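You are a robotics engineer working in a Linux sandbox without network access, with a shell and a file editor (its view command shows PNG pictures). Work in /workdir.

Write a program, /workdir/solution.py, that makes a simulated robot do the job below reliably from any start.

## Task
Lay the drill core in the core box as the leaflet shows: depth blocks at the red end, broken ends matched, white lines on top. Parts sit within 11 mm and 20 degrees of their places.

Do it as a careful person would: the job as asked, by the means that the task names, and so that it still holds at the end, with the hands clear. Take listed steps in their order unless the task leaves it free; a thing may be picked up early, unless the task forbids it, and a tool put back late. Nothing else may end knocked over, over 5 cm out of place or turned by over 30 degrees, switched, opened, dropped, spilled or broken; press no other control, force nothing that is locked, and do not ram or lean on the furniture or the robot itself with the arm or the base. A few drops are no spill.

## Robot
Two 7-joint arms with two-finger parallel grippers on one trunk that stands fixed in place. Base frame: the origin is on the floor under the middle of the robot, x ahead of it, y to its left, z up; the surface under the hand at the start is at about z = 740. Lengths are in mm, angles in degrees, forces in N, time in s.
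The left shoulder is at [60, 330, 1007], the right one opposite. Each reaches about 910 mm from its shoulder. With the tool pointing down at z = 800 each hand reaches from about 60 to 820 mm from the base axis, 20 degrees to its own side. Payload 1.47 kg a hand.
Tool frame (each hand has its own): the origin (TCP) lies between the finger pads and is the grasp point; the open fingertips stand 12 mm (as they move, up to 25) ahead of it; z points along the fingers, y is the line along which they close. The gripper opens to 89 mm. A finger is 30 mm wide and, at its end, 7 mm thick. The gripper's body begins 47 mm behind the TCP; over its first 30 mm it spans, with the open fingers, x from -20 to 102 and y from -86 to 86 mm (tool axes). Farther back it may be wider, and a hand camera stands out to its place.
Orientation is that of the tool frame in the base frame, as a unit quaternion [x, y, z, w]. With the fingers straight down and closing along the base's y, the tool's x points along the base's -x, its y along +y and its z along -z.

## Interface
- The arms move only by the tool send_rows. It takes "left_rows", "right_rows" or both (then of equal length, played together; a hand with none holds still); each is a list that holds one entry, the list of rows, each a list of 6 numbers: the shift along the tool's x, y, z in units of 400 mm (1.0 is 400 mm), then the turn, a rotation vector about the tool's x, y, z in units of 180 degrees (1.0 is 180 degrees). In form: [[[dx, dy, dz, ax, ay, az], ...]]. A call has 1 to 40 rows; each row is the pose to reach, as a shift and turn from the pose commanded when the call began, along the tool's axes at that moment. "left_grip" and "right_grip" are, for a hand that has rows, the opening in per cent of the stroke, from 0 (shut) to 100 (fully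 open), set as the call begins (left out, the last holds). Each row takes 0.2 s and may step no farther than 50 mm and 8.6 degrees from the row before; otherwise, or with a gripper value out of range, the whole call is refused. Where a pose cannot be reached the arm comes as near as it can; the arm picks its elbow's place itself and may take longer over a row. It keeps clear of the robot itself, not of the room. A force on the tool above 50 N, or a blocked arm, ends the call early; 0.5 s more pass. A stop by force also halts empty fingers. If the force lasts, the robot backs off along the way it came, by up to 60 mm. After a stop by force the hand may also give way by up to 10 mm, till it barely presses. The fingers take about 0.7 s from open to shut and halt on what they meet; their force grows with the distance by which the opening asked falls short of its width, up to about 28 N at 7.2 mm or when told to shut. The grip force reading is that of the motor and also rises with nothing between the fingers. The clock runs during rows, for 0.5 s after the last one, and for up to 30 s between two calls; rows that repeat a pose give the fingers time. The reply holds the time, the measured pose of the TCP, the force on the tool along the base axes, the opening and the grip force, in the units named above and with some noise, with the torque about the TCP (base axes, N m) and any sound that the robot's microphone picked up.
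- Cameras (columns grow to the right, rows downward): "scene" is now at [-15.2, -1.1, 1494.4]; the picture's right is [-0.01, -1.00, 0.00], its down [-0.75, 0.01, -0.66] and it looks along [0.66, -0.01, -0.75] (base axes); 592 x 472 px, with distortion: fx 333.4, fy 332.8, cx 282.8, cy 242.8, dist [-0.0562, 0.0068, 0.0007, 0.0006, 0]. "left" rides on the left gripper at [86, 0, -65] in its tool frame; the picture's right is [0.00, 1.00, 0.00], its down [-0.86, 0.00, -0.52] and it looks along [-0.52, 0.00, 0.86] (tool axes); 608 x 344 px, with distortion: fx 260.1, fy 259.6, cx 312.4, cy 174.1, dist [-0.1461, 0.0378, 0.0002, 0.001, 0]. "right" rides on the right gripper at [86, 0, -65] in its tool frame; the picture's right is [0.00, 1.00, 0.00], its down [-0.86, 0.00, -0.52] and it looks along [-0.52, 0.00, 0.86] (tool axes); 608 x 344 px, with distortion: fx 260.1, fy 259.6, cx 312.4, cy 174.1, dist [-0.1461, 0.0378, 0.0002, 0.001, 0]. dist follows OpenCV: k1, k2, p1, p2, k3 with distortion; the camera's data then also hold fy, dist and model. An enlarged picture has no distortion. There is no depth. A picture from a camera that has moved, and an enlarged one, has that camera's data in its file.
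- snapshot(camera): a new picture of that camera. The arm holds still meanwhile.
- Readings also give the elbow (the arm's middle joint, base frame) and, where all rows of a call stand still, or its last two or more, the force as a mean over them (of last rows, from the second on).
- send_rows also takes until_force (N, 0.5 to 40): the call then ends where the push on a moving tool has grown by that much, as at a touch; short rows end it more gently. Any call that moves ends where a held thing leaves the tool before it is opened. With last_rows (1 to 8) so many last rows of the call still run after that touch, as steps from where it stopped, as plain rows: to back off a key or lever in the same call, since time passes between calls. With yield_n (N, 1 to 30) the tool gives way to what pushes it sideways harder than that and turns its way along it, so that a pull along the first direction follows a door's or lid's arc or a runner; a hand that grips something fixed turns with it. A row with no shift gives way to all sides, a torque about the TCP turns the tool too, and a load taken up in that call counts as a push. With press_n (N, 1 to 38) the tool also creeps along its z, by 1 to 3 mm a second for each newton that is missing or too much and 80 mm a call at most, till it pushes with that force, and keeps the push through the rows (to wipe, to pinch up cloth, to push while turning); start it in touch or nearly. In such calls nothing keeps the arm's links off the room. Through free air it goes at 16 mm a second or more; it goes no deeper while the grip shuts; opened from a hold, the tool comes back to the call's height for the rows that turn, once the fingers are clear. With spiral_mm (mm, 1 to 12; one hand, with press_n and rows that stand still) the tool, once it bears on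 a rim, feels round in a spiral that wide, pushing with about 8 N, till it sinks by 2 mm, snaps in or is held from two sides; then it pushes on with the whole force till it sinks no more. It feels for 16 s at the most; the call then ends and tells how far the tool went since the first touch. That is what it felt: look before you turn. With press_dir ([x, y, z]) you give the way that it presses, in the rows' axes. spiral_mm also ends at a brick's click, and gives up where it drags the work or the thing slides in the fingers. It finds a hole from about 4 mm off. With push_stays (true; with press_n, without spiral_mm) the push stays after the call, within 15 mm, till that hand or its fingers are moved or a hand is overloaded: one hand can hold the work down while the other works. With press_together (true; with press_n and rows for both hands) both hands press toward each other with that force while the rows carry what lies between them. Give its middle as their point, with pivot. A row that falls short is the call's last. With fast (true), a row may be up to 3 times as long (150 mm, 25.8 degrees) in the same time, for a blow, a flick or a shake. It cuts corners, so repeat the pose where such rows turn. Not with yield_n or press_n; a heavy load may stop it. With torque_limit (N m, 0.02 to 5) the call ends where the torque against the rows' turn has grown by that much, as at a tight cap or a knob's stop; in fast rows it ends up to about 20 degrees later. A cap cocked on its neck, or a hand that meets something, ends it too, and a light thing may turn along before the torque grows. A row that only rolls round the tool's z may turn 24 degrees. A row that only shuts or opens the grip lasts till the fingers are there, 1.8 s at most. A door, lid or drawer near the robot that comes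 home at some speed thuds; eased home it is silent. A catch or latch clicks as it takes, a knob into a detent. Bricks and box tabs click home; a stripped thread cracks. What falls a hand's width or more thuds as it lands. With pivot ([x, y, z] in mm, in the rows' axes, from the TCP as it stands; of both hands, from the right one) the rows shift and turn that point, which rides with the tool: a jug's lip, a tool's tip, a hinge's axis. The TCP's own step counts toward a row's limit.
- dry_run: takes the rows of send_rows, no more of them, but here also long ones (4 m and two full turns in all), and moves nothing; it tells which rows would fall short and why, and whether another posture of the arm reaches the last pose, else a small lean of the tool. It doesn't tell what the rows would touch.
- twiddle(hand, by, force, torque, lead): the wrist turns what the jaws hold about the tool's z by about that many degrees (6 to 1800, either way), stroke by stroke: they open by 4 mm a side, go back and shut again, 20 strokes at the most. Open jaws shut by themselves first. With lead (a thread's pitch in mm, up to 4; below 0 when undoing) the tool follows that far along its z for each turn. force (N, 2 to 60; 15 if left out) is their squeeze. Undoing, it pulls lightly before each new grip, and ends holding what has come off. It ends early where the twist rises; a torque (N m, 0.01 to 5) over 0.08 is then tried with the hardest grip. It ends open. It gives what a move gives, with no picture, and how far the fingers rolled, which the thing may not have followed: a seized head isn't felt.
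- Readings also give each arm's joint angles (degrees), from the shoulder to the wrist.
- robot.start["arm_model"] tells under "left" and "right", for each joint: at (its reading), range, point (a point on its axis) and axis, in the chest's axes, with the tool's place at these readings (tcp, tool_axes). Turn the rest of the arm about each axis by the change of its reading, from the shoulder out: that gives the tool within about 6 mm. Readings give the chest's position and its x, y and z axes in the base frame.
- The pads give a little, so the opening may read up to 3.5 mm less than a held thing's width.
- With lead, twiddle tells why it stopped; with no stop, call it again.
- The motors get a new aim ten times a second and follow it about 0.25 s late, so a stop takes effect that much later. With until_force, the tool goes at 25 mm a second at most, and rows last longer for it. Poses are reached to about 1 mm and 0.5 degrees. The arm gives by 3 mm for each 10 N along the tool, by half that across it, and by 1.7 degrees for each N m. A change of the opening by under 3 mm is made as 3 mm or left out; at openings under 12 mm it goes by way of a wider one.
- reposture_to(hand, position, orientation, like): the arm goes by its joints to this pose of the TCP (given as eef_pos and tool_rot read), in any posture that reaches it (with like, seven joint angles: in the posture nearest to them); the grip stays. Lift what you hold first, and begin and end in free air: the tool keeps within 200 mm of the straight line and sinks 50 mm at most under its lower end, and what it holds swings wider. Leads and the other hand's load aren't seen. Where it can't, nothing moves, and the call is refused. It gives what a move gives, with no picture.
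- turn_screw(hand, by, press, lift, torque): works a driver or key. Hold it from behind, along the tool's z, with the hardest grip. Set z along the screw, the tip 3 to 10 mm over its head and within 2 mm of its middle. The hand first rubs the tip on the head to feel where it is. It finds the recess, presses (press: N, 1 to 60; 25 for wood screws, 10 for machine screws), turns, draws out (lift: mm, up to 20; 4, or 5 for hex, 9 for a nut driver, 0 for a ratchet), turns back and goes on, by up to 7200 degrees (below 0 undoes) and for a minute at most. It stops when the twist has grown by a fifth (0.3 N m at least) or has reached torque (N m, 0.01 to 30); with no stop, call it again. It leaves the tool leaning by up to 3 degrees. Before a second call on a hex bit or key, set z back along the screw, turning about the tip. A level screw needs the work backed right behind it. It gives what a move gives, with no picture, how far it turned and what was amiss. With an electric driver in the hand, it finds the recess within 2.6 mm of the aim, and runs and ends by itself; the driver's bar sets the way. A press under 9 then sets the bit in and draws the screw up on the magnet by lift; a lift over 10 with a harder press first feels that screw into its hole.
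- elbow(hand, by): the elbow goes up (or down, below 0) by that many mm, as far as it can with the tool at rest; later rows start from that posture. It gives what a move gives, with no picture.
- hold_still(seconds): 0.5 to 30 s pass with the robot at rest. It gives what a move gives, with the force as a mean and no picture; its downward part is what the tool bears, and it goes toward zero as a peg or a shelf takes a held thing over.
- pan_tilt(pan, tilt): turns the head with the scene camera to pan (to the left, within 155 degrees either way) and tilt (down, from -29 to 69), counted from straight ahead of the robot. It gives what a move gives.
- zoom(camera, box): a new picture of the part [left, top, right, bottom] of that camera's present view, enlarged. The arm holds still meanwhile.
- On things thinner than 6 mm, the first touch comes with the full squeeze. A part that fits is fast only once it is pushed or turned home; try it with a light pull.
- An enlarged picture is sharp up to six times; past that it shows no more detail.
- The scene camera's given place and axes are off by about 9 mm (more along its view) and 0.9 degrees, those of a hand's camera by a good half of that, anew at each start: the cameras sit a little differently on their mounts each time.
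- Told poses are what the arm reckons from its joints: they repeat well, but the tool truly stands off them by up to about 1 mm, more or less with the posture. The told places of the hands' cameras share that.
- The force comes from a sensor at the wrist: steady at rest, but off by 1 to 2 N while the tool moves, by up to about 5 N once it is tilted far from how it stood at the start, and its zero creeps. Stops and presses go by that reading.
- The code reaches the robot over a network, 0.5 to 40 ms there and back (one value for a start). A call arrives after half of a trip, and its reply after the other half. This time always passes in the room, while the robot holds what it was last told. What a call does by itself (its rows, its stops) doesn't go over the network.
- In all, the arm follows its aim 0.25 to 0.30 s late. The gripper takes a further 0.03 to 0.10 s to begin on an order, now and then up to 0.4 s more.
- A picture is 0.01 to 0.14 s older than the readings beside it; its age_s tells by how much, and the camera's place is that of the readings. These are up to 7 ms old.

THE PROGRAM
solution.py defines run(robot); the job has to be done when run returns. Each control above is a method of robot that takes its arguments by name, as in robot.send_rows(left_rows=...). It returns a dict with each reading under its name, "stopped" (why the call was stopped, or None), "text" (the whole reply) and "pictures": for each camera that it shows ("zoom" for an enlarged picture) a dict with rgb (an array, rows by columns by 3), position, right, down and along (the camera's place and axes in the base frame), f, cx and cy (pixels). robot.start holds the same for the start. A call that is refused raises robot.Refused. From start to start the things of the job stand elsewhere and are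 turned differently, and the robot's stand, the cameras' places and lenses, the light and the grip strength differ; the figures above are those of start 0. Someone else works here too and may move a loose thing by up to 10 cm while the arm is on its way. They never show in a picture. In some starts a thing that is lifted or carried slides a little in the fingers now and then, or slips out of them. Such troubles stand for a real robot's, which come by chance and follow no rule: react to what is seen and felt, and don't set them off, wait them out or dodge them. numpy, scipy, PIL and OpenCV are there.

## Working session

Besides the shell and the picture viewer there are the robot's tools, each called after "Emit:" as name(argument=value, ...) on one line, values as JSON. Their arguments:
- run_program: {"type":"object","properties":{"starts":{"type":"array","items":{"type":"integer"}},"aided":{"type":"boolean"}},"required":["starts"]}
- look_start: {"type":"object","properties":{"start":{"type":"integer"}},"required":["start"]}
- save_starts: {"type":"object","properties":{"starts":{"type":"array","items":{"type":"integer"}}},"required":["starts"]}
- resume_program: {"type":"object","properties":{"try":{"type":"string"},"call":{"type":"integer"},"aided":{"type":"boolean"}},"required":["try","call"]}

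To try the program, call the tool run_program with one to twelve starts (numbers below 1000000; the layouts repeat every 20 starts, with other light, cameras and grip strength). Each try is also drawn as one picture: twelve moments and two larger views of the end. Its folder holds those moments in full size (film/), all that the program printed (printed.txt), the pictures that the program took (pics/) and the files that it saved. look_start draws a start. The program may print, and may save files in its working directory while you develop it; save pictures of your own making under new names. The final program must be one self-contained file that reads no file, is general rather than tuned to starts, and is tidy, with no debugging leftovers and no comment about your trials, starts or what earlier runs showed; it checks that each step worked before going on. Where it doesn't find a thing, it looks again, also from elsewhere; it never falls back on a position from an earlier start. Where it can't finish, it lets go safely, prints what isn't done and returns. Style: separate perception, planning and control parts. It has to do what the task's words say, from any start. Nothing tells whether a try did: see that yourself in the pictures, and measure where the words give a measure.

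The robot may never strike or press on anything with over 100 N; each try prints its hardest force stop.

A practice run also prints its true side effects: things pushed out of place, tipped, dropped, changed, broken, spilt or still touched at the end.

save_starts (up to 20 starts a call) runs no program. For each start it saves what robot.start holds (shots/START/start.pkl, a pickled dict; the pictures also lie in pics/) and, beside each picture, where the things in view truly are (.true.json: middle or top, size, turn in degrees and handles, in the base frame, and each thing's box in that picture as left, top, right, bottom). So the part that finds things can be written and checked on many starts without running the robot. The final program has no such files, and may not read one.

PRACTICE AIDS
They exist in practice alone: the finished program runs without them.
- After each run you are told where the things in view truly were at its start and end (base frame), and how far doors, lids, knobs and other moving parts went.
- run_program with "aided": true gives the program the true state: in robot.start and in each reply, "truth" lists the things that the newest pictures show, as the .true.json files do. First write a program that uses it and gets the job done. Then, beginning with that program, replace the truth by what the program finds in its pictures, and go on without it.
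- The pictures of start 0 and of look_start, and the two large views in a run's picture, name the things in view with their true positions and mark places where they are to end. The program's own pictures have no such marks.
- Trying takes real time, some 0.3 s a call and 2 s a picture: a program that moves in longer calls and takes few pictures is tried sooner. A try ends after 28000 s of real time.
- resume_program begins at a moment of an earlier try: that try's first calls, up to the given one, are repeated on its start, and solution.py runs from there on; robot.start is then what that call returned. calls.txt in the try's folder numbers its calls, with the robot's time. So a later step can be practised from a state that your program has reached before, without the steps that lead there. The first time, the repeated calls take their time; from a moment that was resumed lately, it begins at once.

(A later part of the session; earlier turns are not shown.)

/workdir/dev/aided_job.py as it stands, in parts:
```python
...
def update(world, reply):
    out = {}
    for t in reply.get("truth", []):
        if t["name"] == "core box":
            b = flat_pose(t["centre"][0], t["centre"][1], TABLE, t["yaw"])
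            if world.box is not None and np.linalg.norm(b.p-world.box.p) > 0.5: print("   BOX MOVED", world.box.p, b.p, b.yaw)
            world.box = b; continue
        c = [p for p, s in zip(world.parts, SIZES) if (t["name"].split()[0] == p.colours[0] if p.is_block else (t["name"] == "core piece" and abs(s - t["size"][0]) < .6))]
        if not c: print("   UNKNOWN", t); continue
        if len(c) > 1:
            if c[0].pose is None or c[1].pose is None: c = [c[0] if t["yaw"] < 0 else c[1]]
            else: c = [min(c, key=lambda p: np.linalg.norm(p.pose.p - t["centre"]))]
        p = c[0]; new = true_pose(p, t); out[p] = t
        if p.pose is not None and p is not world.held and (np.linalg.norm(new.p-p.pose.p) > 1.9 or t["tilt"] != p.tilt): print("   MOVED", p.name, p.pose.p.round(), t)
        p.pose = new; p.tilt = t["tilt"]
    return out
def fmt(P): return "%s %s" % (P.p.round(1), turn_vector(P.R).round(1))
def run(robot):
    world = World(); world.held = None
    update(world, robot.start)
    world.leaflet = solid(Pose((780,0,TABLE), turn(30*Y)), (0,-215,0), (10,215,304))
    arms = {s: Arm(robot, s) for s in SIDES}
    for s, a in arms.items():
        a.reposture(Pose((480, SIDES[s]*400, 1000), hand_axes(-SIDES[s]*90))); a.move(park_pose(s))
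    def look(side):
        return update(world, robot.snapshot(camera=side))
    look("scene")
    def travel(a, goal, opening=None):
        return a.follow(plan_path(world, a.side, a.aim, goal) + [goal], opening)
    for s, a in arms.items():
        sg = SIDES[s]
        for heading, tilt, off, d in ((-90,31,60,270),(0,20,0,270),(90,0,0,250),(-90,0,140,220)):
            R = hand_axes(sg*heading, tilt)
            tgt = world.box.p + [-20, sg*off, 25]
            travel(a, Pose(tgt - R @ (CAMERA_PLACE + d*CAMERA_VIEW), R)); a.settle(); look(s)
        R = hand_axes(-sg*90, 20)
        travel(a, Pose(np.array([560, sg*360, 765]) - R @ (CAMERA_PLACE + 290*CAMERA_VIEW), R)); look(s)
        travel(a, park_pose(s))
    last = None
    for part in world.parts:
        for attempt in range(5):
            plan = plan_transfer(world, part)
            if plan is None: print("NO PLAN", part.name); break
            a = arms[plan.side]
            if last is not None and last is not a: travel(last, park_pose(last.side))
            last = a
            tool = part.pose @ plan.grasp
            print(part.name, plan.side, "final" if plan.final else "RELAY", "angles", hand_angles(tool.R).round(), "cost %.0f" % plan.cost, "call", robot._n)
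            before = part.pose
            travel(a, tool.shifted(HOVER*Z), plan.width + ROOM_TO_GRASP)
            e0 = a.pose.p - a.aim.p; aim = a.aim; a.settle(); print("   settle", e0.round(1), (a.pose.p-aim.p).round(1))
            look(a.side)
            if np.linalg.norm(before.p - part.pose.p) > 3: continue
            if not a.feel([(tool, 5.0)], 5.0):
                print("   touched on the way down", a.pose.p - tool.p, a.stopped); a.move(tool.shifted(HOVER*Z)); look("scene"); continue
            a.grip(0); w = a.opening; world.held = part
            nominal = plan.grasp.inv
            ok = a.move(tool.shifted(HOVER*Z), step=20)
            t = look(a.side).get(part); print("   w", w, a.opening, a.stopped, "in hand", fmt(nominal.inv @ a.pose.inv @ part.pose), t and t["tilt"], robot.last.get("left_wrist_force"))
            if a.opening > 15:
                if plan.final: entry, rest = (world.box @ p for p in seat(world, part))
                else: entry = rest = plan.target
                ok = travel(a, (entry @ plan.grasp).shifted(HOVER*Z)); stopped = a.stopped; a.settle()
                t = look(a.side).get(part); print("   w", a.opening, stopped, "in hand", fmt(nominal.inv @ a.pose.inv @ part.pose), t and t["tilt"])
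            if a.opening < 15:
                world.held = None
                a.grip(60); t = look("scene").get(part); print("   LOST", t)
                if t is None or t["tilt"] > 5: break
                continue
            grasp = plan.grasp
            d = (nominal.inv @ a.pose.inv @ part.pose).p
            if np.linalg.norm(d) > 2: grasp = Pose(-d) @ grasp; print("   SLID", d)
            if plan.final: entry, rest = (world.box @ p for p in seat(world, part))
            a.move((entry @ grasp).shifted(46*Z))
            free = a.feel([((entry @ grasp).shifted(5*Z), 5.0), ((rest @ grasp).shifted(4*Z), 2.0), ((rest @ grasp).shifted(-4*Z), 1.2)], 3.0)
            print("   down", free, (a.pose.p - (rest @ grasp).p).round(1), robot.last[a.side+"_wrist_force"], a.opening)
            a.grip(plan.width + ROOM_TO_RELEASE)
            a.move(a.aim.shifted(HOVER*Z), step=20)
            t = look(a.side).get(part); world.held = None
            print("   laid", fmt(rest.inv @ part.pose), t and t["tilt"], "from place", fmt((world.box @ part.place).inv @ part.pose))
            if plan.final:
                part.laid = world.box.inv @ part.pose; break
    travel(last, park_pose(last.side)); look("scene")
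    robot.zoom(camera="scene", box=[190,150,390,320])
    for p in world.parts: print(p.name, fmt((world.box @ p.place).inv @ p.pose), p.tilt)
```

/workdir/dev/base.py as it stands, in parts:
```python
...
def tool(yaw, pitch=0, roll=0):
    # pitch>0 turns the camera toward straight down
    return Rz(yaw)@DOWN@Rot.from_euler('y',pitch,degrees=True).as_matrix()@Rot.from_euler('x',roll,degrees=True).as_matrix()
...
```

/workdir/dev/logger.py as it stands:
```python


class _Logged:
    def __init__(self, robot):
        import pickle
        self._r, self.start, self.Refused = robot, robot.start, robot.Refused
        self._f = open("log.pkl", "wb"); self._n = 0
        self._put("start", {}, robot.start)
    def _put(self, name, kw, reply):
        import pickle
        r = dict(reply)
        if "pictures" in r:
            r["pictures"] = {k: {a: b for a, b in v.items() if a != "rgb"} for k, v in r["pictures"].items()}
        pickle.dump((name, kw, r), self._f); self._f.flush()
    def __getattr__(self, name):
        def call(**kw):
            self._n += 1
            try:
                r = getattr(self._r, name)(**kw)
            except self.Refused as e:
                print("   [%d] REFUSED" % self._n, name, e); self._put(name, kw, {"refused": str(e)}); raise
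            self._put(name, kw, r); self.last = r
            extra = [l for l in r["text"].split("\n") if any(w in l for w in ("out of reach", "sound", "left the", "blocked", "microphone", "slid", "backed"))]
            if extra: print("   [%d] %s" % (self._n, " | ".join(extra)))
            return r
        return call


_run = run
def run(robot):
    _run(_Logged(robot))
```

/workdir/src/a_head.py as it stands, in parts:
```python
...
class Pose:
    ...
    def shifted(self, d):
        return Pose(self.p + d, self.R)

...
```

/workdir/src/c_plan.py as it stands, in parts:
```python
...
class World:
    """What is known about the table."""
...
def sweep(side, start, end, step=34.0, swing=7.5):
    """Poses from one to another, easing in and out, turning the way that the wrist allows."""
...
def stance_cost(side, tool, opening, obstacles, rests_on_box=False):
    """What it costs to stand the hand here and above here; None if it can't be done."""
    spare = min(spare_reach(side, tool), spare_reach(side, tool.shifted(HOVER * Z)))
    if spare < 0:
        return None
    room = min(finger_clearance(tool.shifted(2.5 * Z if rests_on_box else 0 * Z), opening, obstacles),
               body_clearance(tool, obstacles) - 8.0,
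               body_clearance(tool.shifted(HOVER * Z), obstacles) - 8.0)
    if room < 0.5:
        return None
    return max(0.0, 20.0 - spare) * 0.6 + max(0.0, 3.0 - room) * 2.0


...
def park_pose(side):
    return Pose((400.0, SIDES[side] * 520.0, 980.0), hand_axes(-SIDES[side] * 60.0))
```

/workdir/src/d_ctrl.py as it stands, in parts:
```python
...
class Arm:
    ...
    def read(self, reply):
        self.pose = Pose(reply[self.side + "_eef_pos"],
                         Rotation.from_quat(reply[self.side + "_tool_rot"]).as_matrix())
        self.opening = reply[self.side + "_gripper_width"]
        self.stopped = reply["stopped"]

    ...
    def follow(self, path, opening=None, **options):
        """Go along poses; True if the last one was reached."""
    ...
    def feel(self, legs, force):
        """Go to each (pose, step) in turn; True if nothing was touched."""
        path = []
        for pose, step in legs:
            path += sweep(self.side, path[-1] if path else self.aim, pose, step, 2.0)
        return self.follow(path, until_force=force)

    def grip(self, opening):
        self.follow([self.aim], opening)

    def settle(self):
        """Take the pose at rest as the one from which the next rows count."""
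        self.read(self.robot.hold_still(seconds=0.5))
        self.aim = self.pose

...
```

```bash
cd /workdir; cat $(ls -d runs/* | tail -1)/printed.txt | cut -c1-220
```

```text
yellow block left final angles [-76.  10.  -0.] cost 25 call 37
   settle [ 0.1 -1.   0.2] [-0.1 -0.6  0.5]
   w 36.0 36.0 None in hand [-0.6  0.  -0.8] [0.1 0.3 0.7] 0 None
   w 36.0 None in hand [-0.9 -0.2 -0.4] [-0.1  0.3  0.5] 0
   down False [ 0.3 -0.2  0.6] [-0.1, 0.0, 0.3] 36.0
   laid [-0.8  0.7  0. ] [0. 0. 0.] 0 from place [-1.1  0.7  0. ] [0. 0. 0.]
brown-tan piece right final angles [91. 20. -0.] cost 23 call 53
   settle [-0.4  0.5  0.2] [-0.5  0.5  0.2]
   w 35.2 35.2 None in hand [ 1.2 -0.6  0.1] [-0.3 -0.3  0.1] 1 None
   w 35.2 None in hand [ 0.8  0.1 -0.1] [-0.2 -0.5 -0.2] 1
   down False [ 0.3 -0.4  2.2] [-0.2, 0.0, 0.1] 35.2
   laid [1.7 0.  0.6] [0. 0. 0.] 0 from place [-0.3  0.   0.6] [0. 0. 0.]
tan-red piece left final angles [86. 10. -0.] cost 23 call 69
   settle [ 1.1 -0.1  0.3] [ 0.7 -0.   0.4]
   w 35.2 35.2 None in hand [-0.3  0.1  0.2] [-0.2  0.1  0.1] 0 None
   w 35.2 None in hand [-1.   0.4  0.3] [ 0.1 -0.1  0. ] 0
   down False [-0.2  0.1  4.5] [-0.2, -0.3, -1.5] 35.2
   laid [-1.1 -0.3  0.6] [0. 0. 0.] 0 from place [-2.1 -0.3  0.6] [0. 0. 0.]
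red-cream piece right final angles [-89.   0.  -0.] cost 0 call 86
   settle [ 2.1 -1.  -0.1] [ 1.9 -1.1  0. ]
   w 35.2 35.2 None in hand [-1.5  0.  -0.4] [-0.2  0.   0. ] 0 None
   w 35.2 None in hand [-1.2 -0.  -0.1] [-0.1  0.1  0.1] 0
   down False [-0.1 -0.5  2.4] [0.3, -0.1, -1.9] 35.2
   laid [-1.  -0.4  0.6] [0. 0. 0.] 0 from place [-4.  -0.4  0.6] [0. 0. 0.]
cream-brown piece left RELAY angles [86.  0. -0.] cost 0 call 102
   settle [-1.2 -1.2 -1.3] [-1.3 -1.1 -1.2]
   w 35.2 35.2 None in hand [-0.6  0.2 -0.6] [ 0.2  0.  -0.2] 0 None
   w 35.2 None in hand [-0.3  0.3  0.2] [ 0.2  0.  -0.3] 0
   down False [0.2 0.1 0.9] [-0.2, 0.5, -1.7] 35.2
   laid [-0.5  0.6  0.6] [0. 0. 0.] 0 from place [-113.2 -282.6  -11.4] [0. 0. 0.]
cream-brown piece right final angles [-103.    0.   -0.] cost 0 call 118
   settle [0. 0. 0.] [ 0.1 -0.3  0. ]
   w 35.2 35.2 None in hand [-0.5 -0.3 -0.4] [-0.2 -0.3 -0.1] 0 None
   w 35.2 None in hand [ 0.  -0.6 -0.3] [-0.3 -0.2 -0.1] 0
   down False [-0.  -0.1  2.4] [0.0, -0.1, -2.2] 35.2
   laid [-0.   0.4  0.6] [0. 0. 0.] 0 from place [-3.   0.4  0.6] [0. 0. 0.]
blue block right RELAY angles [105.   0.  -0.] cost 8 call 133
   settle [0.1 0.  0.4] [0.  0.  0.7]
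   w 36.0 36.0 None in hand [0.3 0.6 0.3] [0.  0.2 0. ] 0 None
   w 36.0 None in hand [ 0.7 -0.2 -2.1] [-0.3  0.1 -0.1] 0
   SLID [ 0.7265951  -0.24318217 -2.09985555]
   down False [-0.   0.4 -0.2] [0.0, -0.3, 0.2] 36.0
   laid [-1.  -0.2  0. ] [0. 0. 0.] 0 from place [ 164. -221.  -12.] [0. 0. 0.]
blue block left final angles [-103.    0.   -0.] cost 6 call 150
   settle [0.  0.  1.9] [-0.1 -0.3  1.8]
   w 36.0 36.0 None in hand [ 0.7  0.1 -0.1] [-0.1 -0.2 -0.1] 0 None
   w 36.0 None in hand [-0.2  0.1 -0.8] [-0.1 -0.2 -0.1] 0
   down False [0.3 0.4 0.4] [-0.2, 0.2, 0.2] 36.0
   laid [0.2 0.8 0. ] [0. 0. 0.] 0 from place [-0.1  0.8  0. ] [0. 0. 0.]
brown-grey piece right final angles [-89.   0.  -0.] cost 8 call 166
   settle [-1.4  0.7 -0.3] [-1.5  0.7 -0.2]
   w 35.2 35.2 None in hand [-0.8  0.1 -0.6] [-0.1  0.1  0.4] 0 None
   w 35.2 None in hand [-1.2  0.  -1.4] [ 0.1 -0.4  0.1] 0
   down False [0.5 0.4 2.4] [0.3, 0.0, -2.2] 35.2
   laid [-1.6  0.7  0.6] [0. 0. 0.] 0 from place [-2.5  0.7  0.6] [0. 0. 0.]
grey-tan piece left final angles [-94.   0.  -0.] cost 0 call 183
   settle [-0.6 -0.9 -0.1] [-0.8 -0.6  0.1]
   w 35.2 35.2 None in hand [-0.   0.3  0.6] [-0.2 -0.1 -0. ] 1 None
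   MOVED green-red piece [669. 295. 764.] {'name': 'core piece', 'centre': [624.0, -11.0, 838.0], 'size': [71.0, 35.0, 35.0], 'yaw': -103.0, 'tilt': 1, 'foot_top_z': [820.0, 856.0]}
   w 35.2 None in hand [-311.2  -25.2  -73.4] [-1.000e-01 -6.000e-01 -1.709e+02] 0
   SLID [-311.24738769  -25.2089609   -73.37454756]
   [194] left hand out of reach, approached as far as the arm can: row 5 (row 5: the arm is stretched; short by 20.0 mm and 0.0 degrees)
   [195] left hand out of reach, approached as far as the arm can: row 2 (row 2: the arm is stretched; short by 5.0 mm and 0.0 degrees)
   down False [ 24.5 183.9  15.2] [-0.1, 0.1, -1.0] 35.2
   [197] left hand out of reach, approached as far as the arm can: row 2 (row 2: the arm is stretched; short by 9.0 mm and 0.0 degrees)
   BOX MOVED [618. -37. 740.] [618. -36. 740.] -103.0
   MOVED green-red piece [623. -14. 838.] {'name': 'core piece', 'centre': [597.0, -127.0, 770.0], 'size': [71.0, 35.0, 35.0], 'yaw': -102.0, 'tilt': 68, 'foot_top_z': [747.0, 793.0]}
   laid [-307.   -24.8   -5.9] [  -0.   -0. -171.] 0 from place [-308.9  -24.5   -5.9] [  -0.   -0. -171.]
tan-green piece right final angles [-89.   0.  -0.] cost 0 call 199
   settle [0.1 0.1 0.4] [-0.1  0.1  0.5]
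   w 35.2 35.2 None in hand [0.1 0.1 0.3] [ 0.4 -0.1  0. ] 0 None
   w 35.2 None in hand [0.6 0.4 0.7] [ 0.4 -0.  -0.1] 0
   down False [-0.4 -3.9 33.4] [0.5, -1.2, -1.9] 35.2
   MOVED brown-grey piece [641.  60. 770.] {'name': 'core piece', 'centre': [638.0, 56.0, 770.0], 'size': [92.0, 35.0, 35.0], 'yaw': -104.0, 'tilt': 3, 'foot_top_z': [751.0, 788.0]}
   laid [10.8  1.2  0.6] [0. 0. 0.] 13 from place [-51.3   1.2   0.6] [0. 0. 0.]
green-red piece right final angles [-102.    0.   -0.] cost 0 call 214
   settle [ 0.7 -0.  -0.2] [ 0.3  0.4 -0.5]
   MOVED tan-green piece [619. -36. 770.] {'name': 'core piece', 'centre': [620.0, -37.0, 770.0], 'size': [101.0, 35.0, 35.0], 'yaw': -103.0, 'tilt': 17, 'foot_top_z': [748.0, 792.0]}
   w 35.2 35.2 None in hand [-0.1  0.3 -2.1] [ 0.  -0.2  0.2] 68 None
   w 35.2 None in hand [-0.3  0.4 -2.4] [-0.1 -0.1  0.1] 68
   SLID [-0.30667609  0.37485578 -2.4409934 ]
   down False [-0.9 -3.5  5.2] [-0.1, -1.0, -0.8] 35.2
   laid [ 4.6 -0.7  1.6] [0. 0. 0.] 66 from place [-45.6  -0.7   1.6] [0. 0. 0.]
white block left final angles [58. 10. -0.] cost 17 call 230
   settle [-0.2  0.3 -0.8] [-0.3  0.4 -0.8]
   w 36.0 36.0 None in hand [-0.5 -0.4 -0.9] [-0.  -0.2 -0.2] 0 None
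   w 36.0 None in hand [-0.5 -0.  -0.7] [-0.2  0.  -0.1] 0
   down False [ 0.3 -0.5  0.9] [-0.4, -0.3, 0.8] 36.0
   MOVED brown-grey piece [639.  61. 770.] {'name': 'core piece', 'centre': [638.0, 56.0, 770.0], 'size': [92.0, 35.0, 35.0], 'yaw': -104.0, 'tilt': 2, 'foot_top_z': [751.0, 788.0]}
   laid [0.3 0.7 0. ] [0. 0. 0.] 0 from place [0.  0.7 0. ] [0. 0. 0.]
red-grey piece left final angles [-94.   0.  -0.] cost 0 call 245
   settle [-0.6  0.2 -0.1] [-0.7  0.1  0. ]
   w 35.2 35.2 None in hand [0.6 0.2 0.1] [ 0.1  0.1 -0. ] 0 None
   w 35.2 None in hand [0.3 0.5 0.4] [ 0.1 -0.2 -0.2] 0
   down False [ 0.3 -0.8  1.9] [-0.1, -0.1, -1.3] 35.2
   laid [1.1 1.3 0.6] [0. 0. 0.] 0 from place [0.3 1.3 0.6] [0. 0. 0.]
grey-cream piece right final angles [-89.   0.  -0.] cost 0 call 262
   settle [0.5 0.8 0.2] [0.5 0.6 0.3]
   w 35.2 35.2 None in hand [-0.3  0.4 -0.4] [-0.2  0.   0. ] 0 None
   w 35.2 None in hand [-0.  -0.5 -0. ] [ 0.1 -0.2  0.1] 0
   down False [ 0.6 -0.8  2.2] [0.6, 0.1, -2.2] 35.2
   laid [-0.1  0.9  0.6] [0. 0. 0.] 0 from place [-1.   0.9  0.6] [0. 0. 0.]
cream-green piece left final angles [86.  0. -0.] cost 1 call 278
   settle [-0.9 -1.5  2.1] [-1.  -1.5  2.1]
   w 35.2 35.2 None in hand [-1.3 -0.4 -0.1] [0.1 0.1 0.2] 0 None
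   w 35.2 None in hand [-1.6  0.5 -0.4] [-0.3 -0.  -0.2] 0
   down False [ 0.1 -0.9  1.8] [-0.2, -0.2, 0.9] 35.2
   laid [-0.4  0.9  0.6] [0. 0. 0.] 0 from place [-1.6  0.9  0.6] [0. 0. 0.]
green-black piece right final angles [-89.   0.  -0.] cost 1 call 295
   settle [ 1.4 -0.6 -1.3] [ 1.3 -0.5 -1.4]
   w 35.2 35.2 None in hand [1.1 0.  0.3] [ 0.4 -0.1 -0.1] 0 None
   w 35.2 None in hand [ 0.8 -0.7 -4. ] [ 0.  -0.2  0.3] 0
   SLID [ 0.75944691 -0.74527297 -4.03821023]
   down False [ 0.4 -0.1  0.4] [0.4, 0.0, -2.3] 35.2
   laid [-0.3  1.3  0.6] [0. 0. 0.] 0 from place [-1.6  1.3  0.6] [0. 0. 0.]
yellow block [-0.2  0.9  0. ] [0. 0. 0.] 0
brown-tan piece [-0.5  0.9  0.6] [0. 0. 1.] 0
tan-red piece [-1.2 -0.1  0.6] [0. 0. 0.] 0
red-cream piece [-3.  -0.1  0.6] [0. 0. 0.] 0
cream-brown piece [-2.1  0.6  0.6] [0. 0. 0.] 0
blue block [-0.1  0.8  0. ] [ 0.  0. -1.] 0
brown-grey piece [-2.1 -1.1  0.6] [ 0.  0. -1.] 2
grey-tan piece [-308.9  -24.5   -5.9] [  -0.   -0. -171.] 0
tan-green piece [-51.5   2.2   0.6] [0. 0. 0.] 17
green-red piece [-45.6  -0.8   0.6] [ 0.  0. -1.] 66
white block [0.  0.7 0. ] [0. 0. 0.] 0
red-grey piece [0.3 1.3 0.6] [0. 0. 0.] 0
grey-cream piece [-1.   0.9  0.6] [0. 0. 0.] 0
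cream-green piece [-1.6  0.9  0.6] [0. 0. 0.] 0
green-black piece [-1.6  1.3  0.6] [0. 0. 0.] 0
```

```bash
cd /workdir; python3 - <<'EOF'
s=open('dev/aided_job.py').read()
s=s.replace("""            else: c = [min(c, key=lambda p: np.linalg.norm(p.pose.p - t["centre"]))]""",
"""            else:
                still = [p for p in c if np.linalg.norm(p.pose.p - t["centre"]) < 8]
                c = still[:1] or ([world.current] if world.current in c else [min(c, key=lambda p: np.linalg.norm(p.pose.p - t["centre"]))])""")
s=s.replace("world = World(); world.held = None","world = World(); world.held = world.current = None")
s=s.replace("""    for part in world.parts:
        for attempt""","""    for part in world.parts:
        world.current = part
        for attempt""")
s=s.replace("""e0 = a.pose.p - a.aim.p; aim = a.aim; a.settle(); print("   settle", e0.round(1), (a.pose.p-aim.p).round(1))""","a.aim = a.pose")
s=s.replace("a.settle()","a.aim = a.pose")
s=s.replace("""if not a.feel([(tool, 5.0)], 5.0):""","""a.follow(sweep(a.side, a.aim, tool.shifted(30*Z)))
            if not a.feel([(tool, 5.0)], 5.0):""")
s=s.replace("""t = look(a.side).get(part); print("   w", w, a.opening, a.stopped, "in hand", fmt(nominal.inv @ a.pose.inv @ part.pose), t and t["tilt"], robot.last.get("left_wrist_force"))""",
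"""t = look(a.side).get(part); d = nominal.inv @ a.pose.inv @ part.pose
            if np.linalg.norm(d.p) > 1.7 or a.stopped or not t or t["tilt"] > 1: print("   lifted", w, a.opening, a.stopped, "in hand", fmt(d), t and t["tilt"])""")
s=s.replace("""t = look(a.side).get(part); print("   w", a.opening, stopped, "in hand", fmt(nominal.inv @ a.pose.inv @ part.pose), t and t["tilt"])""",
"""t = look(a.side).get(part); d = nominal.inv @ a.pose.inv @ part.pose
                if np.linalg.norm(d.p) > 1.7 or stopped or not t or t["tilt"] > 1: print("   carried", a.opening, stopped, "in hand", fmt(d), t and t["tilt"])""")
s=s.replace("""; print("   SLID", d)""","")
s=s.replace("""a.grip(60); t = look("scene").get(part); print("   LOST", t)""","""a.grip(60); at = a.pose.p; travel(a, park_pose(a.side)); t = look("scene").get(part); print("   LOST", at, t)""")
s=s.replace("""print("   down", free, (a.pose.p - (rest @ grasp).p).round(1), robot.last[a.side+"_wrist_force"], a.opening)""","""down = (free, (a.pose.p - (rest @ grasp).p).round(1), robot.last[a.side+"_wrist_force"], a.opening)""")
s=s.replace("""print("   laid", fmt(rest.inv @ part.pose), t and t["tilt"], "from place", fmt((world.box @ part.place).inv @ part.pose))""","""print("   down", *down, "laid", fmt(rest.inv @ part.pose), t and t["tilt"])""")
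s=s.replace("""    for p in world.parts: print(p.name, fmt((world.box @ p.place).inv @ p.pose), p.tilt)""","""    print("END", [(int(np.linalg.norm(((world.box @ p.place).inv @ p.pose).p)), p.tilt) for p in world.parts])""")
s=s.replace("""    last = None
""","""    last = None
    global PIECE_DEPTH
    PIECE_DEPTH = 5.5
""")
open('dev/aided_job.py','w').write(s)
s=open('src/c_plan.py').read()
s=s.replace("2.5 * Z if rests_on_box","4.5 * Z if rests_on_box")
open('src/c_plan.py','w').write(s)
EOF
cat src/a_head.py src/c_plan.py src/d_ctrl.py dev/aided_job.py dev/logger.py > solution.py; python3 -c "import solution"
```

```text
(no output)
```

Emit:
run_program(starts=[1,3,5,7], aided=true)

```text
start 1: the program ran to its end; ended at 493 s after 290 calls; force stops 0; side effects: none; picture: runs/007_start1/film.png
truly, at the start (base frame, mm): core box middle [665.0, 2.0, 765.0], turned -89.0 degrees; yellow depth block middle [720.0, 279.0, 763.0], turned -84.0 degrees; core piece middle [522.0, -415.0, 764.0], turned -102.0 degrees; core piece middle [474.0, 440.0, 764.0], turned 82.0 degrees; core piece middle [616.0, -307.0, 764.0], turned -102.0 degrees; core piece middle [526.0, 314.0, 764.0], turned -98.0 degrees; blue depth block middle [795.0, -312.0, 763.0], turned -87.0 degrees; core piece middle [480.0, -271.0, 764.0], turned 78.0 degrees; core piece middle [456.0, 321.0, 764.0], turned -98.0 degrees; core piece middle [591.0, -427.0, 764.0], turned -102.0 degrees; core piece middle [594.0, 295.0, 764.0], turned 82.0 degrees; white depth block middle [787.0, 331.0, 763.0], turned -63.0 degrees; core piece middle [612.0, 418.0, 764.0], turned -98.0 degrees; core piece middle [547.0, -292.0, 764.0], turned -102.0 degrees; core piece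 middle [543.0, 430.0, 764.0], turned 82.0 degrees; core piece middle [455.0, -392.0, 764.0], turned -102.0 degrees
truly, at the end (base frame, mm): core box middle [665.0, 2.0, 765.0], turned -89.0 degrees; yellow depth block middle [725.0, 155.0, 775.0], turned -89.0 degrees; core piece middle [725.0, 103.0, 770.0], turned -89.0 degrees; core piece middle [726.0, 32.0, 770.0], turned -89.0 degrees; core piece middle [729.0, -53.0, 770.0], turned -89.0 degrees; core piece middle [730.0, -117.0, 770.0], turned -89.0 degrees; blue depth block middle [662.0, 155.0, 775.0], turned -89.0 degrees; core piece middle [663.0, 95.0, 770.0], turned -89.0 degrees; core piece middle [664.0, 32.0, 770.0], turned -89.0 degrees; core piece middle [664.0, -51.0, 770.0], turned -89.0 degrees; core piece middle [667.0, -126.0, 770.0], turned -89.0 degrees; white depth block middle [601.0, 154.0, 775.0], turned -88.0 degrees; core piece middle [601.0, 105.0, 770.0], turned -88.0 degrees; core piece middle [602.0, 26.0, 770.0], turned -90.0 degrees; core piece middle [602.0, -41.0, 770.0], turned -90.0 degrees; core piece middle [604.0, -114.0, 770.0], turned -89.0 degrees
 0.6 -1.3] [-0.3  0.  -0.1] 2
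   down False [0.3 0.1 0.6] [0.1, -0.3, -1.9] 35.6 laid [-0.5  0.4  0.6] [0. 0. 0.] 0
blue block right RELAY angles [ 3. 10. -0.] cost 11 call 118
   lifted 23.9 23.9 None in hand [ 1.6 -1.6 -0.3] [-0.1  0.1  0.3] 1
   carried 23.9 None in hand [ 0.1 -1.6 -1.5] [ 0.1  0.1 -0.1] 1
   down False [0.3 0.7 0.2] [0.0, 0.0, 0.0] 23.9 laid [-1.  1.  0.] [0. 0. 0.] 0
blue block left final angles [-89.   0.  -0.] cost 6 call 133
   MOVED blue block [401.   1. 763.] {'name': 'blue depth block', 'centre': [378.0, 66.0, 763.0], 'size': [24.0, 36.0, 46.0], 'yaw': -86.0, 'tilt': 0, 'foot_top_z': [740.0, 786.0]}
blue block left final angles [94.  0. -0.] cost 6 call 135
   down False [-0.2  0.6  0.3] [0.1, 0.2, -0.1] 36.0 laid [-0.7 -0.3  0. ] [0. 0. 0.] 0
brown-grey piece left final angles [-102.   20.   -0.] cost 22 call 150
   down False [ 0.  -0.7  4.5] [0.3, 0.2, -2.6] 35.3 laid [ 0.9 -0.4  0.6] [0. 0. 0.] 0
grey-tan piece left final angles [-98.   0.  -0.] cost 0 call 166
   down False [-0.  -0.1  4.3] [-0.1, -0.6, -0.3] 35.3 laid [-0.2 -0.5  0.6] [0. 0. 0.] 0
tan-green piece right final angles [78.  0. -0.] cost 0 call 182
   carried 35.3 None in hand [ 0.6  0.4 -1.6] [-0.2  0.2 -0.1] 1
   down False [-0.3 -3.7  6.5] [-1.0, -0.9, 0.3] 35.3 laid [ 3.8 -1.9  0.6] [0. 0. 0.] 4
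green-red piece left final angles [82. 28. -0.] cost 32 call 197
   down False [-0.5 -0.6  4.3] [0.0, 0.1, -0.4] 35.3 laid [ 0.5 -0.2  0.6] [0. 0. 0.] 0
white block left final angles [-63.  20.  -0.] cost 28 call 212
   down False [0.9 0.6 0.5] [0.2, 0.1, -0.6] 36.0 laid [-0.8  1.2  0. ] [0. 0. 0.] 0
red-grey piece left final angles [82.  0. -0.] cost 0 call 226
   down False [0.2 0.7 4.5] [0.2, -0.2, -2.3] 35.3 laid [-1.1  0.3  0.6] [0. 0. 1.] 0
grey-cream piece right final angles [-102.    0.   -0.] cost 0 call 242
   carried 35.3 None in hand [ 1.7 -0.8 -0. ] [-0.2  0.1 -0.1] 1
   down False [ 0.4 -3.9  6.1] [0.1, 0.0, 0.1] 35.3 laid [ 4.8 -0.   0.6] [ 0.  0. -1.] 0
cream-green piece left final angles [82.  0. -0.] cost 1 call 257
   down False [-0.3  0.2  4.3] [0.2, -0.4, -0.6] 35.3 laid [ 0.9 -1.3  0.6] [ 0.  0. -1.] 2
green-black piece right final angles [78.  0. -0.] cost 0 call 273
   carried 35.3 None in hand [ 1.7  0.4 -1.2] [-0.1 -0.2  0. ] 0
   down False [-0.2 -0.2  3.8] [-0.1, -0.2, -2.0] 35.3 laid [-0.5 -0.5  0.6] [0. 0. 0.] 0
END [(0, 0), (2, 0), (2, 0), (1, 0), (0, 0), (1, 0), (1, 0), (2, 0), (2, 4), (1, 0), (1, 0), (3, 0), (0, 0), (1, 2), (1, 0)]

start 3: the program ran to its end; ended at 446 s after 258 calls; force stops 0; side effects: none; picture: runs/007_start3/film.png
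truly, at the start (base frame, mm): core box middle [617.0, -10.0, 765.0], turned -90.0 degrees; yellow depth block middle [704.0, 298.0, 763.0], turned -65.0 degrees; core piece middle [504.0, -408.0, 764.0], turned -99.0 degrees; core piece middle [407.0, 390.0, 764.0], turned 103.0 degrees; core piece middle [592.0, -295.0, 764.0], turned -99.0 degrees; core piece middle [500.0, 292.0, 764.0], turned -77.0 degrees; blue depth block middle [716.0, -286.0, 763.0], turned -71.0 degrees; core piece middle [455.0, -266.0, 764.0], turned 81.0 degrees; core piece middle [433.0, 274.0, 764.0], turned -77.0 degrees; core piece middle [574.0, -415.0, 764.0], turned -99.0 degrees; core piece middle [571.0, 298.0, 764.0], turned 103.0 degrees; white depth block middle [738.0, 362.0, 763.0], turned -84.0 degrees; core piece middle [544.0, 420.0, 764.0], turned -77.0 degrees; core piece middle [523.0, -284.0, 764.0], turned -99.0 degrees; core piece middle [475.0, 406.0, 764.0], turned 103.0 degrees; core piece middle [436.0, -389.0, 764.0], turned -99.0 degrees
truly, at the end (base frame, mm): core box middle [617.0, -10.0, 765.0], turned -90.0 degrees; yellow depth block middle [679.0, 142.0, 775.0], turned -90.0 degrees; core piece middle [679.0, 94.0, 770.0], turned -90.0 degrees; core piece middle [680.0, 21.0, 770.0], turned -90.0 degrees; core piece middle [680.0, -64.0, 770.0], turned -91.0 degrees; core piece middle [679.0, -130.0, 770.0], turned -90.0 degrees; blue depth block middle [616.0, 141.0, 775.0], turned -90.0 degrees; core piece middle [618.0, 78.0, 770.0], turned -90.0 degrees; core piece middle [617.0, 13.0, 770.0], turned -90.0 degrees; core piece middle [616.0, -67.0, 770.0], turned -90.0 degrees; core piece middle [623.0, -141.0, 786.0], turned -81.0 degrees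; white depth block middle [555.0, 143.0, 775.0], turned -90.0 degrees; core piece middle [556.0, 94.0, 770.0], turned -90.0 degrees; core piece middle [555.0, 19.0, 770.0], turned -90.0 degrees; core piece middle [554.0, -48.0, 770.0], turned -90.0 degrees; core piece middle [555.0, -122.0, 770.0], turned -90.0 degrees
] [-0.1, 0.2, -1.9] 35.3 laid [-0.3  0.6  0.6] [ 0.  0. -1.] 0
cream-brown piece right final angles [103.  28.  -0.] cost 28 call 89
   down False [ 0.5 -0.3  4.9] [0.5, -0.8, 0.5] 35.3 laid [ 0.7 -0.5  0.6] [0. 0. 0.] 0
blue block right final angles [109.  10.  -0.] cost 23 call 104
   down False [-0.2 -0.3  0.5] [0.3, -0.1, 0.4] 36.1 laid [ 1.3 -1.   0. ] [0. 0. 0.] 0
brown-grey piece right final angles [-99.   0.  -0.] cost 7 call 118
   down False [-0.1 -3.5  4.8] [0.4, -0.8, -1.1] 35.3 laid [3.9 1.  0.6] [0. 0. 0.] 0
grey-tan piece left final angles [-77.   0.  -0.] cost 0 call 135
   down False [0.4 0.  3.9] [-0.4, -0.2, 0.3] 35.3 laid [1.1 0.  0.6] [0. 0. 0.] 0
tan-green piece right final angles [81.  0. -0.] cost 0 call 150
   down False [ 0.3 -0.2  4.8] [-0.2, -0.9, -2.0] 35.3 laid [ 0.9 -1.   0.6] [0. 0. 0.] 0
green-red piece left final angles [103.  10.  -0.] cost 20 call 165
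   carried 35.3 None in hand [ 1.  -0.7 -1.2] [ 0.3  0.1 -0.1] 1
   MOVED tan-green piece [616. -66. 770.] {'name': 'core piece', 'centre': [616.0, -67.0, 770.0], 'size': [101.0, 35.0, 35.0], 'yaw': -90.0, 'tilt': 1, 'foot_top_z': [752.0, 788.0]}
   down False [ 0.3 -0.6 39.3] [0.1, -0.1, -1.4] 35.3 laid [ 1.3  4.1 19.6] [0. 0. 2.] 36
white block left final angles [96.  0. -0.] cost 6 call 180
   down False [0.4 0.1 1.1] [-0.1, -0.3, 0.1] 36.1 laid [-0.7  0.5  0. ] [0. 0. 0.] 0
red-grey piece left final angles [103.   0.  -0.] cost 0 call 195
   MOVED tan-green piece [616. -66. 770.] {'name': 'core piece', 'centre': [616.0, -67.0, 770.0], 'size': [101.0, 35.0, 35.0], 'yaw': -90.0, 'tilt': 0, 'foot_top_z': [752.0, 787.0]}
   MOVED green-red piece [ 621. -144.  789.] {'name': 'core piece', 'centre': [623.0, -141.0, 786.0], 'size': [71.0, 35.0, 35.0], 'yaw': -81.0, 'tilt': 49, 'foot_top_z': [745.0, 828.0]}
   down False [ 0.2 -0.1  4.4] [0.1, -0.5, -2.0] 35.3 laid [-1.1  1.5  0.6] [0. 0. 0.] 0
grey-cream piece right final angles [-99.   0.  -0.] cost 0 call 210
   down False [ 0.  -1.2  5. ] [-0.3, -0.3, -1.2] 35.3 laid [1.  0.5 0.6] [0. 0. 0.] 0
cream-green piece left final angles [103.   0.  -0.] cost 1 call 225
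   down False [0.2 0.1 4.3] [0.1, 0.3, -0.1] 35.3 laid [ 0.1 -0.5  0.6] [0. 0. 0.] 0
green-black piece right final angles [-99.   0.  -0.] cost 4 call 241
   down False [-0.9  0.6  4.8] [-0.3, -0.1, -1.9] 35.3 laid [0.2 0.5 0.6] [0. 0. 0.] 0
END [(0, 0), (1, 0), (0, 0), (1, 0), (0, 0), (1, 0), (4, 0), (4, 0), (5, 0), (18, 49), (1, 0), (3, 0), (3, 0), (3, 0), (2, 0)]

start 5: the program ran to its end; ended at 444 s after 257 calls; force stops 0; side effects: none; picture: runs/007_start5/film.png
truly, at the start (base frame, mm): core box middle [583.0, 0.0, 765.0], turned -72.0 degrees; yellow depth block middle [774.0, 273.0, 763.0], turned -62.0 degrees; core piece middle [564.0, -430.0, 764.0], turned -71.0 degrees; core piece middle [426.0, 415.0, 764.0], turned 93.0 degrees; core piece middle [590.0, -289.0, 764.0], turned -71.0 degrees; core piece middle [501.0, 302.0, 764.0], turned -87.0 degrees; blue depth block middle [723.0, -287.0, 763.0], turned -61.0 degrees; core piece middle [455.0, -327.0, 764.0], turned 109.0 degrees; core piece middle [431.0, 296.0, 764.0], turned -87.0 degrees; core piece middle [630.0, -404.0, 764.0], turned -71.0 degrees; core piece middle [571.0, 296.0, 764.0], turned 93.0 degrees; white depth block middle [684.0, 365.0, 763.0], turned -115.0 degrees; core piece middle [566.0, 421.0, 764.0], turned -87.0 degrees; core piece middle [524.0, -311.0, 764.0], turned -71.0 degrees; core piece middle [496.0, 419.0, 764.0], turned 93.0 degrees; core piece middle [495.0, -445.0, 764.0], turned -71.0 degrees
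truly, at the end (base frame, mm): core box middle [583.0, 0.0, 765.0], turned -72.0 degrees; yellow depth block middle [596.0, 164.0, 775.0], turned -72.0 degrees; core piece middle [611.0, 118.0, 770.0], turned -72.0 degrees; core piece middle [632.0, 51.0, 770.0], turned -71.0 degrees; core piece middle [658.0, -31.0, 770.0], turned -72.0 degrees; core piece middle [679.0, -93.0, 770.0], turned -72.0 degrees; blue depth block middle [537.0, 145.0, 775.0], turned -72.0 degrees; core piece middle [552.0, 88.0, 770.0], turned -72.0 degrees; core piece middle [574.0, 28.0, 770.0], turned -72.0 degrees; core piece middle [598.0, -48.0, 770.0], turned -72.0 degrees; core piece middle [622.0, -119.0, 770.0], turned -72.0 degrees; white depth block middle [476.0, 126.0, 775.0], turned -72.0 degrees; core piece middle [492.0, 79.0, 770.0], turned -71.0 degrees; core piece middle [515.0, 8.0, 770.0], turned -72.0 degrees; core piece middle [537.0, -55.0, 770.0], turned -72.0 degrees; core piece middle [558.0, -124.0, 770.0], turned -73.0 degrees
yellow block left final angles [-62.  20.  -0.] cost 26 call 29
   down False [ 0.5 -0.3  0.4] [0.3, 0.4, 0.4] 36.1 laid [0.3 0.5 0. ] [0. 0. 0.] 0
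brown-tan piece right final angles [109.  10.  -0.] cost 16 call 44
   down False [ 0.1 -0.3  4.3] [0.4, 0.3, 0.0] 35.2 laid [-0.4  0.6  0.6] [0. 0. 0.] 0
tan-red piece left final angles [93.  0. -0.] cost 1 call 59
   down False [-0.1  0.2  3.8] [-0.1, -0.1, -2.0] 35.2 laid [-0.5 -0.1  0.6] [0. 0. 1.] 0
red-cream piece right final angles [109.   0.  -0.] cost 0 call 75
   down False [ 0.4 -0.7  4.6] [0.1, 0.1, -1.4] 35.2 laid [ 0.6 -0.8  0.6] [0. 0. 0.] 0
cream-brown piece left final angles [-87.  20.  -0.] cost 21 call 90
   down False [-0.   1.3  3.5] [0.0, 0.3, -1.3] 35.2 laid [-0.3  0.1  0.6] [0. 0. 0.] 0
blue block right final angles [-61.   0.  -0.] cost 7 call 105
   down False [1.  0.2 0. ] [0.1, 0.1, 0.4] 36.1 laid [0.2 1.1 0. ] [0. 0. 0.] 0
brown-grey piece right final angles [-71.   0.  -0.] cost 1 call 119
   down False [-0.1 -0.1  4.4] [0.0, 0.1, -1.5] 35.2 laid [-0.3 -2.3  0.6] [0. 0. 0.] 15
grey-tan piece left final angles [-87.   0.  -0.] cost 0 call 135
   down False [ 0.3 -1.2  3.6] [0.1, -0.7, 0.6] 35.2 laid [1.7 0.1 0.6] [0. 0. 0.] 0
tan-green piece right final angles [-71.   0.  -0.] cost 0 call 150
   down False [-0.2 -0.7  4.4] [0.0, 0.0, -2.0] 35.2 laid [ 0.6 -0.6  0.6] [0. 0. 0.] 0
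green-red piece left final angles [93. 10. -0.] cost 11 call 165
   down False [-0.1  0.7  3.6] [0.4, -0.2, 0.2] 35.2 laid [-0.4  0.3  0.6] [0. 0. 0.] 0
white block left final angles [-115.    0.   -0.] cost 7 call 180
   down False [-0.1  0.1  0.7] [0.2, 0.1, 0.1] 36.1 laid [-0.3  0.6  0. ] [0. 0. 0.] 0
red-grey piece left final angles [-87.   0.  -0.] cost 1 call 194
   down False [-0.2  0.6  4.4] [0.1, -0.2, -1.7] 35.2 laid [-0.8  0.3  0.6] [0. 0. 1.] 0
grey-cream piece right final angles [-71.   0.  -0.] cost 0 call 209
   down False [ 0.6 -0.1  4.4] [-0.4, 0.0, -1.6] 35.2 laid [0.5 0.3 0.6] [0. 0. 0.] 0
cream-green piece left final angles [93.  0. -0.] cost 1 call 224
   down False [0.7 0.4 3.9] [0.1, -0.2, -1.3] 35.2 laid [-0.   1.8  0.6] [0. 0. 0.] 0
green-black piece right final angles [-71.   0.  -0.] cost 0 call 240
   down False [-0.2 -0.2  4.7] [-0.2, 0.2, -2.0] 35.2 laid [-0.5  0.3  0.6] [ 0.  0. -1.] 0
END [(0, 0), (1, 0), (2, 0), (2, 0), (1, 0), (1, 0), (2, 15), (1, 0), (1, 0), (1, 0), (0, 0), (2, 0), (2, 0), (3, 0), (4, 0)]

start 7: the program ran to its end; ended at 518 s after 304 calls; force stops 0; side effects: none; picture: runs/007_start7/film.png
truly, at the start (base frame, mm): core box middle [630.0, 25.0, 765.0], turned -100.0 degrees; yellow depth block middle [744.0, 272.0, 763.0], turned -86.0 degrees; core piece middle [583.0, -440.0, 764.0], turned -102.0 degrees; core piece middle [505.0, 441.0, 764.0], turned 84.0 degrees; core piece middle [678.0, -334.0, 764.0], turned -102.0 degrees; core piece middle [562.0, 318.0, 764.0], turned -96.0 degrees; blue depth block middle [763.0, -320.0, 763.0], turned -75.0 degrees; core piece middle [543.0, -296.0, 764.0], turned 78.0 degrees; core piece middle [492.0, 323.0, 764.0], turned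 -96.0 degrees; core piece middle [652.0, -453.0, 764.0], turned -102.0 degrees; core piece middle [630.0, 301.0, 764.0], turned 84.0 degrees; white depth block middle [773.0, 349.0, 763.0], turned -87.0 degrees; core piece middle [644.0, 425.0, 764.0], turned -96.0 degrees; core piece middle [610.0, -318.0, 764.0], turned -102.0 degrees; core piece middle [575.0, 434.0, 764.0], turned 84.0 degrees; core piece middle [516.0, -417.0, 764.0], turned -102.0 degrees
truly, at the end (base frame, mm): core box middle [630.0, 25.0, 765.0], turned -100.0 degrees; yellow depth block middle [717.0, 160.0, 775.0], turned -100.0 degrees; core piece middle [709.0, 112.0, 770.0], turned -100.0 degrees; core piece middle [697.0, 41.0, 770.0], turned -100.0 degrees; core piece middle [682.0, -43.0, 770.0], turned -99.0 degrees; core piece middle [671.0, -106.0, 770.0], turned -100.0 degrees; blue depth block middle [657.0, 174.0, 775.0], turned -100.0 degrees; core piece middle [646.0, 116.0, 770.0], turned -100.0 degrees; core piece middle [637.0, 54.0, 770.0], turned -100.0 degrees; core piece middle [622.0, -23.0, 770.0], turned -100.0 degrees; core piece middle [609.0, -97.0, 770.0], turned -100.0 degrees; white depth block middle [595.0, 185.0, 775.0], turned -100.0 degrees; core piece middle [587.0, 136.0, 770.0], turned -99.0 degrees; core piece middle [574.0, 63.0, 770.0], turned -99.0 degrees; core piece middle [562.0, -4.0, 770.0], turned -100.0 degrees; core piece middle [550.0, -77.0, 770.0], turned -99.0 degrees
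[-100.    0.   -0.] cost 0 call 61
   down False [0.3 0.2 3.5] [0.4, 0.1, 0.4] 35.3 laid [-0.1  0.2  0.6] [0. 0. 0.] 0
tan-red piece left final angles [84.  0. -0.] cost 9 call 75
   down False [0.8 0.1 3.3] [0.8, -0.1, -1.3] 35.3 laid [1.2 0.7 0.6] [0. 0. 0.] 0
red-cream piece right final angles [78.  0. -0.] cost 1 call 92
   down False [ 0.8 -0.8  3.8] [1.1, 0.1, -0.2] 35.3 laid [-0.1  0.5  0.6] [0. 0. 1.] 0
cream-brown piece left final angles [-96.  28.  -0.] cost 39 call 107
   down False [0.6 0.1 3.4] [0.2, -0.4, 0.6] 35.3 laid [0.5 0.6 0.6] [0. 0. 0.] 0
blue block right RELAY angles [105.   0.  -0.] cost 10 call 122
   down False [ 0.3 -0.   0.9] [0.2, 0.0, 0.4] 36.1 laid [0. 0. 0.] [0. 0. 0.] 0
blue block left final angles [-100.    0.   -0.] cost 6 call 137
   down False [-0.1 -0.2  0.2] [0.2, 0.0, 0.7] 36.1 laid [0.9 0.7 0. ] [0. 0. 0.] 0
brown-grey piece right final angles [-102.   20.   -0.] cost 22 call 152
   down False [ 0.1 -0.6  3.4] [0.1, -0.8, -1.8] 35.3 laid [-0.1 -0.   0.6] [0. 0. 0.] 0
grey-tan piece left final angles [-96.   0.  -0.] cost 0 call 168
   down False [ 0.8 -0.2  3.7] [-0.4, 0.0, 0.7] 35.3 laid [0.4 1.  0.6] [0. 0. 0.] 0
tan-green piece right final angles [78.  0. -0.] cost 0 call 183
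   down False [0.2 0.1 3.8] [0.2, -0.2, -2.3] 35.3 laid [-1.6  0.5  0.6] [0. 0. 0.] 0
green-red piece left final angles [84.  0. -0.] cost 8 call 198
   down False [0.6 0.3 3.2] [0.2, -0.3, 0.5] 35.3 laid [-0.5  0.5  0.6] [0. 0. 0.] 0
white block left RELAY angles [ 3. 10. -0.] cost 10 call 213
   down False [0.4 0.1 0.2] [0.2, -0.1, 0.5] 24.1 laid [0.8 1.2 0. ] [0. 0. 0.] 0
white block left final angles [-100.    0.   -0.] cost 6 call 227
   down False [-0.1 -0.3  0.6] [0.2, -0.1, 0.5] 36.1 laid [0.8 0.2 0. ] [0. 0. 0.] 0
red-grey piece left final angles [-96.   0.  -0.] cost 0 call 241
   down False [0.7 0.1 3.7] [0.4, -0.1, -1.4] 35.3 laid [-0.4  0.8  0.6] [0. 0. 1.] 0
grey-cream piece right final angles [78.  0. -0.] cost 0 call 256
   down False [ 0.3 -0.6  3.9] [0.1, -0.2, -2.3] 35.3 laid [0.1 0.7 0.6] [0. 0. 1.] 0
cream-green piece left final angles [84.  0. -0.] cost 1 call 271
   down False [-0.3 -0.1  3.8] [0.3, -0.3, 0.4] 35.3 laid [0.7 0.6 0.6] [0. 0. 0.] 0
green-black piece right final angles [78.  0. -0.] cost 0 call 287
   down False [ 0.6 -0.9  3.9] [0.2, 0.1, -2.3] 35.3 laid [0.7 1.5 0.6] [0. 0. 1.] 0
END [(3, 0), (3, 0), (3, 0), (2, 0), (2, 0), (0, 0), (0, 0), (2, 0), (3, 0), (3, 0), (0, 0), (1, 0), (2, 0), (1, 0), (1, 0)]
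```

```bash
cd /workdir; for d in $(ls -d runs/* | tail -4); do echo $d; grep -v -E "^   down|angles" $d/printed.txt | cut -c1-250; done
```

```text
runs/007_start1
   lifted 35.6 35.6 None in hand [-0.4  0.3  0.5] [-0.2  0.3  0.1] 3
   carried 35.6 None in hand [-0.6  0.9 -0. ] [-0.2  0.   0.1] 3
   lifted 35.6 35.6 None in hand [0.1 0.7 0.7] [ 0.1 -0.2  0. ] 2
   carried 35.6 None in hand [1.2 1.3 1.5] [-0.3 -0.  -0. ] 2
   lifted 35.6 35.6 None in hand [ 0.6  1.2 -0.4] [-0.2  0.1 -1. ] 3
   carried 35.6 None in hand [ 1.9  0.6 -1.3] [-0.3  0.  -0.1] 2
   lifted 23.9 23.9 None in hand [ 1.6 -1.6 -0.3] [-0.1  0.1  0.3] 1
   carried 23.9 None in hand [ 0.1 -1.6 -1.5] [ 0.1  0.1 -0.1] 1
   MOVED blue block [401.   1. 763.] {'name': 'blue depth block', 'centre': [378.0, 66.0, 763.0], 'size': [24.0, 36.0, 46.0], 'yaw': -86.0, 'tilt': 0, 'foot_top_z': [740.0, 786.0]}
   carried 35.3 None in hand [ 0.6  0.4 -1.6] [-0.2  0.2 -0.1] 1
   carried 35.3 None in hand [ 1.7 -0.8 -0. ] [-0.2  0.1 -0.1] 1
   carried 35.3 None in hand [ 1.7  0.4 -1.2] [-0.1 -0.2  0. ] 0
END [(0, 0), (2, 0), (2, 0), (1, 0), (0, 0), (1, 0), (1, 0), (2, 0), (2, 4), (1, 0), (1, 0), (3, 0), (0, 0), (1, 2), (1, 0)]
runs/007_start3
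   carried 35.3 None in hand [ 1.  -0.7 -1.2] [ 0.3  0.1 -0.1] 1
   MOVED tan-green piece [616. -66. 770.] {'name': 'core piece', 'centre': [616.0, -67.0, 770.0], 'size': [101.0, 35.0, 35.0], 'yaw': -90.0, 'tilt': 1, 'foot_top_z': [752.0, 788.0]}
   MOVED tan-green piece [616. -66. 770.] {'name': 'core piece', 'centre': [616.0, -67.0, 770.0], 'size': [101.0, 35.0, 35.0], 'yaw': -90.0, 'tilt': 0, 'foot_top_z': [752.0, 787.0]}
   MOVED green-red piece [ 621. -144.  789.] {'name': 'core piece', 'centre': [623.0, -141.0, 786.0], 'size': [71.0, 35.0, 35.0], 'yaw': -81.0, 'tilt': 49, 'foot_top_z': [745.0, 828.0]}
END [(0, 0), (1, 0), (0, 0), (1, 0), (0, 0), (1, 0), (4, 0), (4, 0), (5, 0), (18, 49), (1, 0), (3, 0), (3, 0), (3, 0), (2, 0)]
runs/007_start5
END [(0, 0), (1, 0), (2, 0), (2, 0), (1, 0), (1, 0), (2, 15), (1, 0), (1, 0), (1, 0), (0, 0), (2, 0), (2, 0), (3, 0), (4, 0)]
runs/007_start7
   MOVED yellow block [744. 272. 763.] {'name': 'yellow depth block', 'centre': [691.0, 336.0, 763.0], 'size': [24.0, 36.0, 46.0], 'yaw': -89.0, 'tilt': 0, 'foot_top_z': [740.0, 786.0]}
END [(3, 0), (3, 0), (3, 0), (2, 0), (2, 0), (0, 0), (0, 0), (2, 0), (3, 0), (3, 0), (0, 0), (1, 0), (2, 0), (1, 0), (1, 0)]
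```

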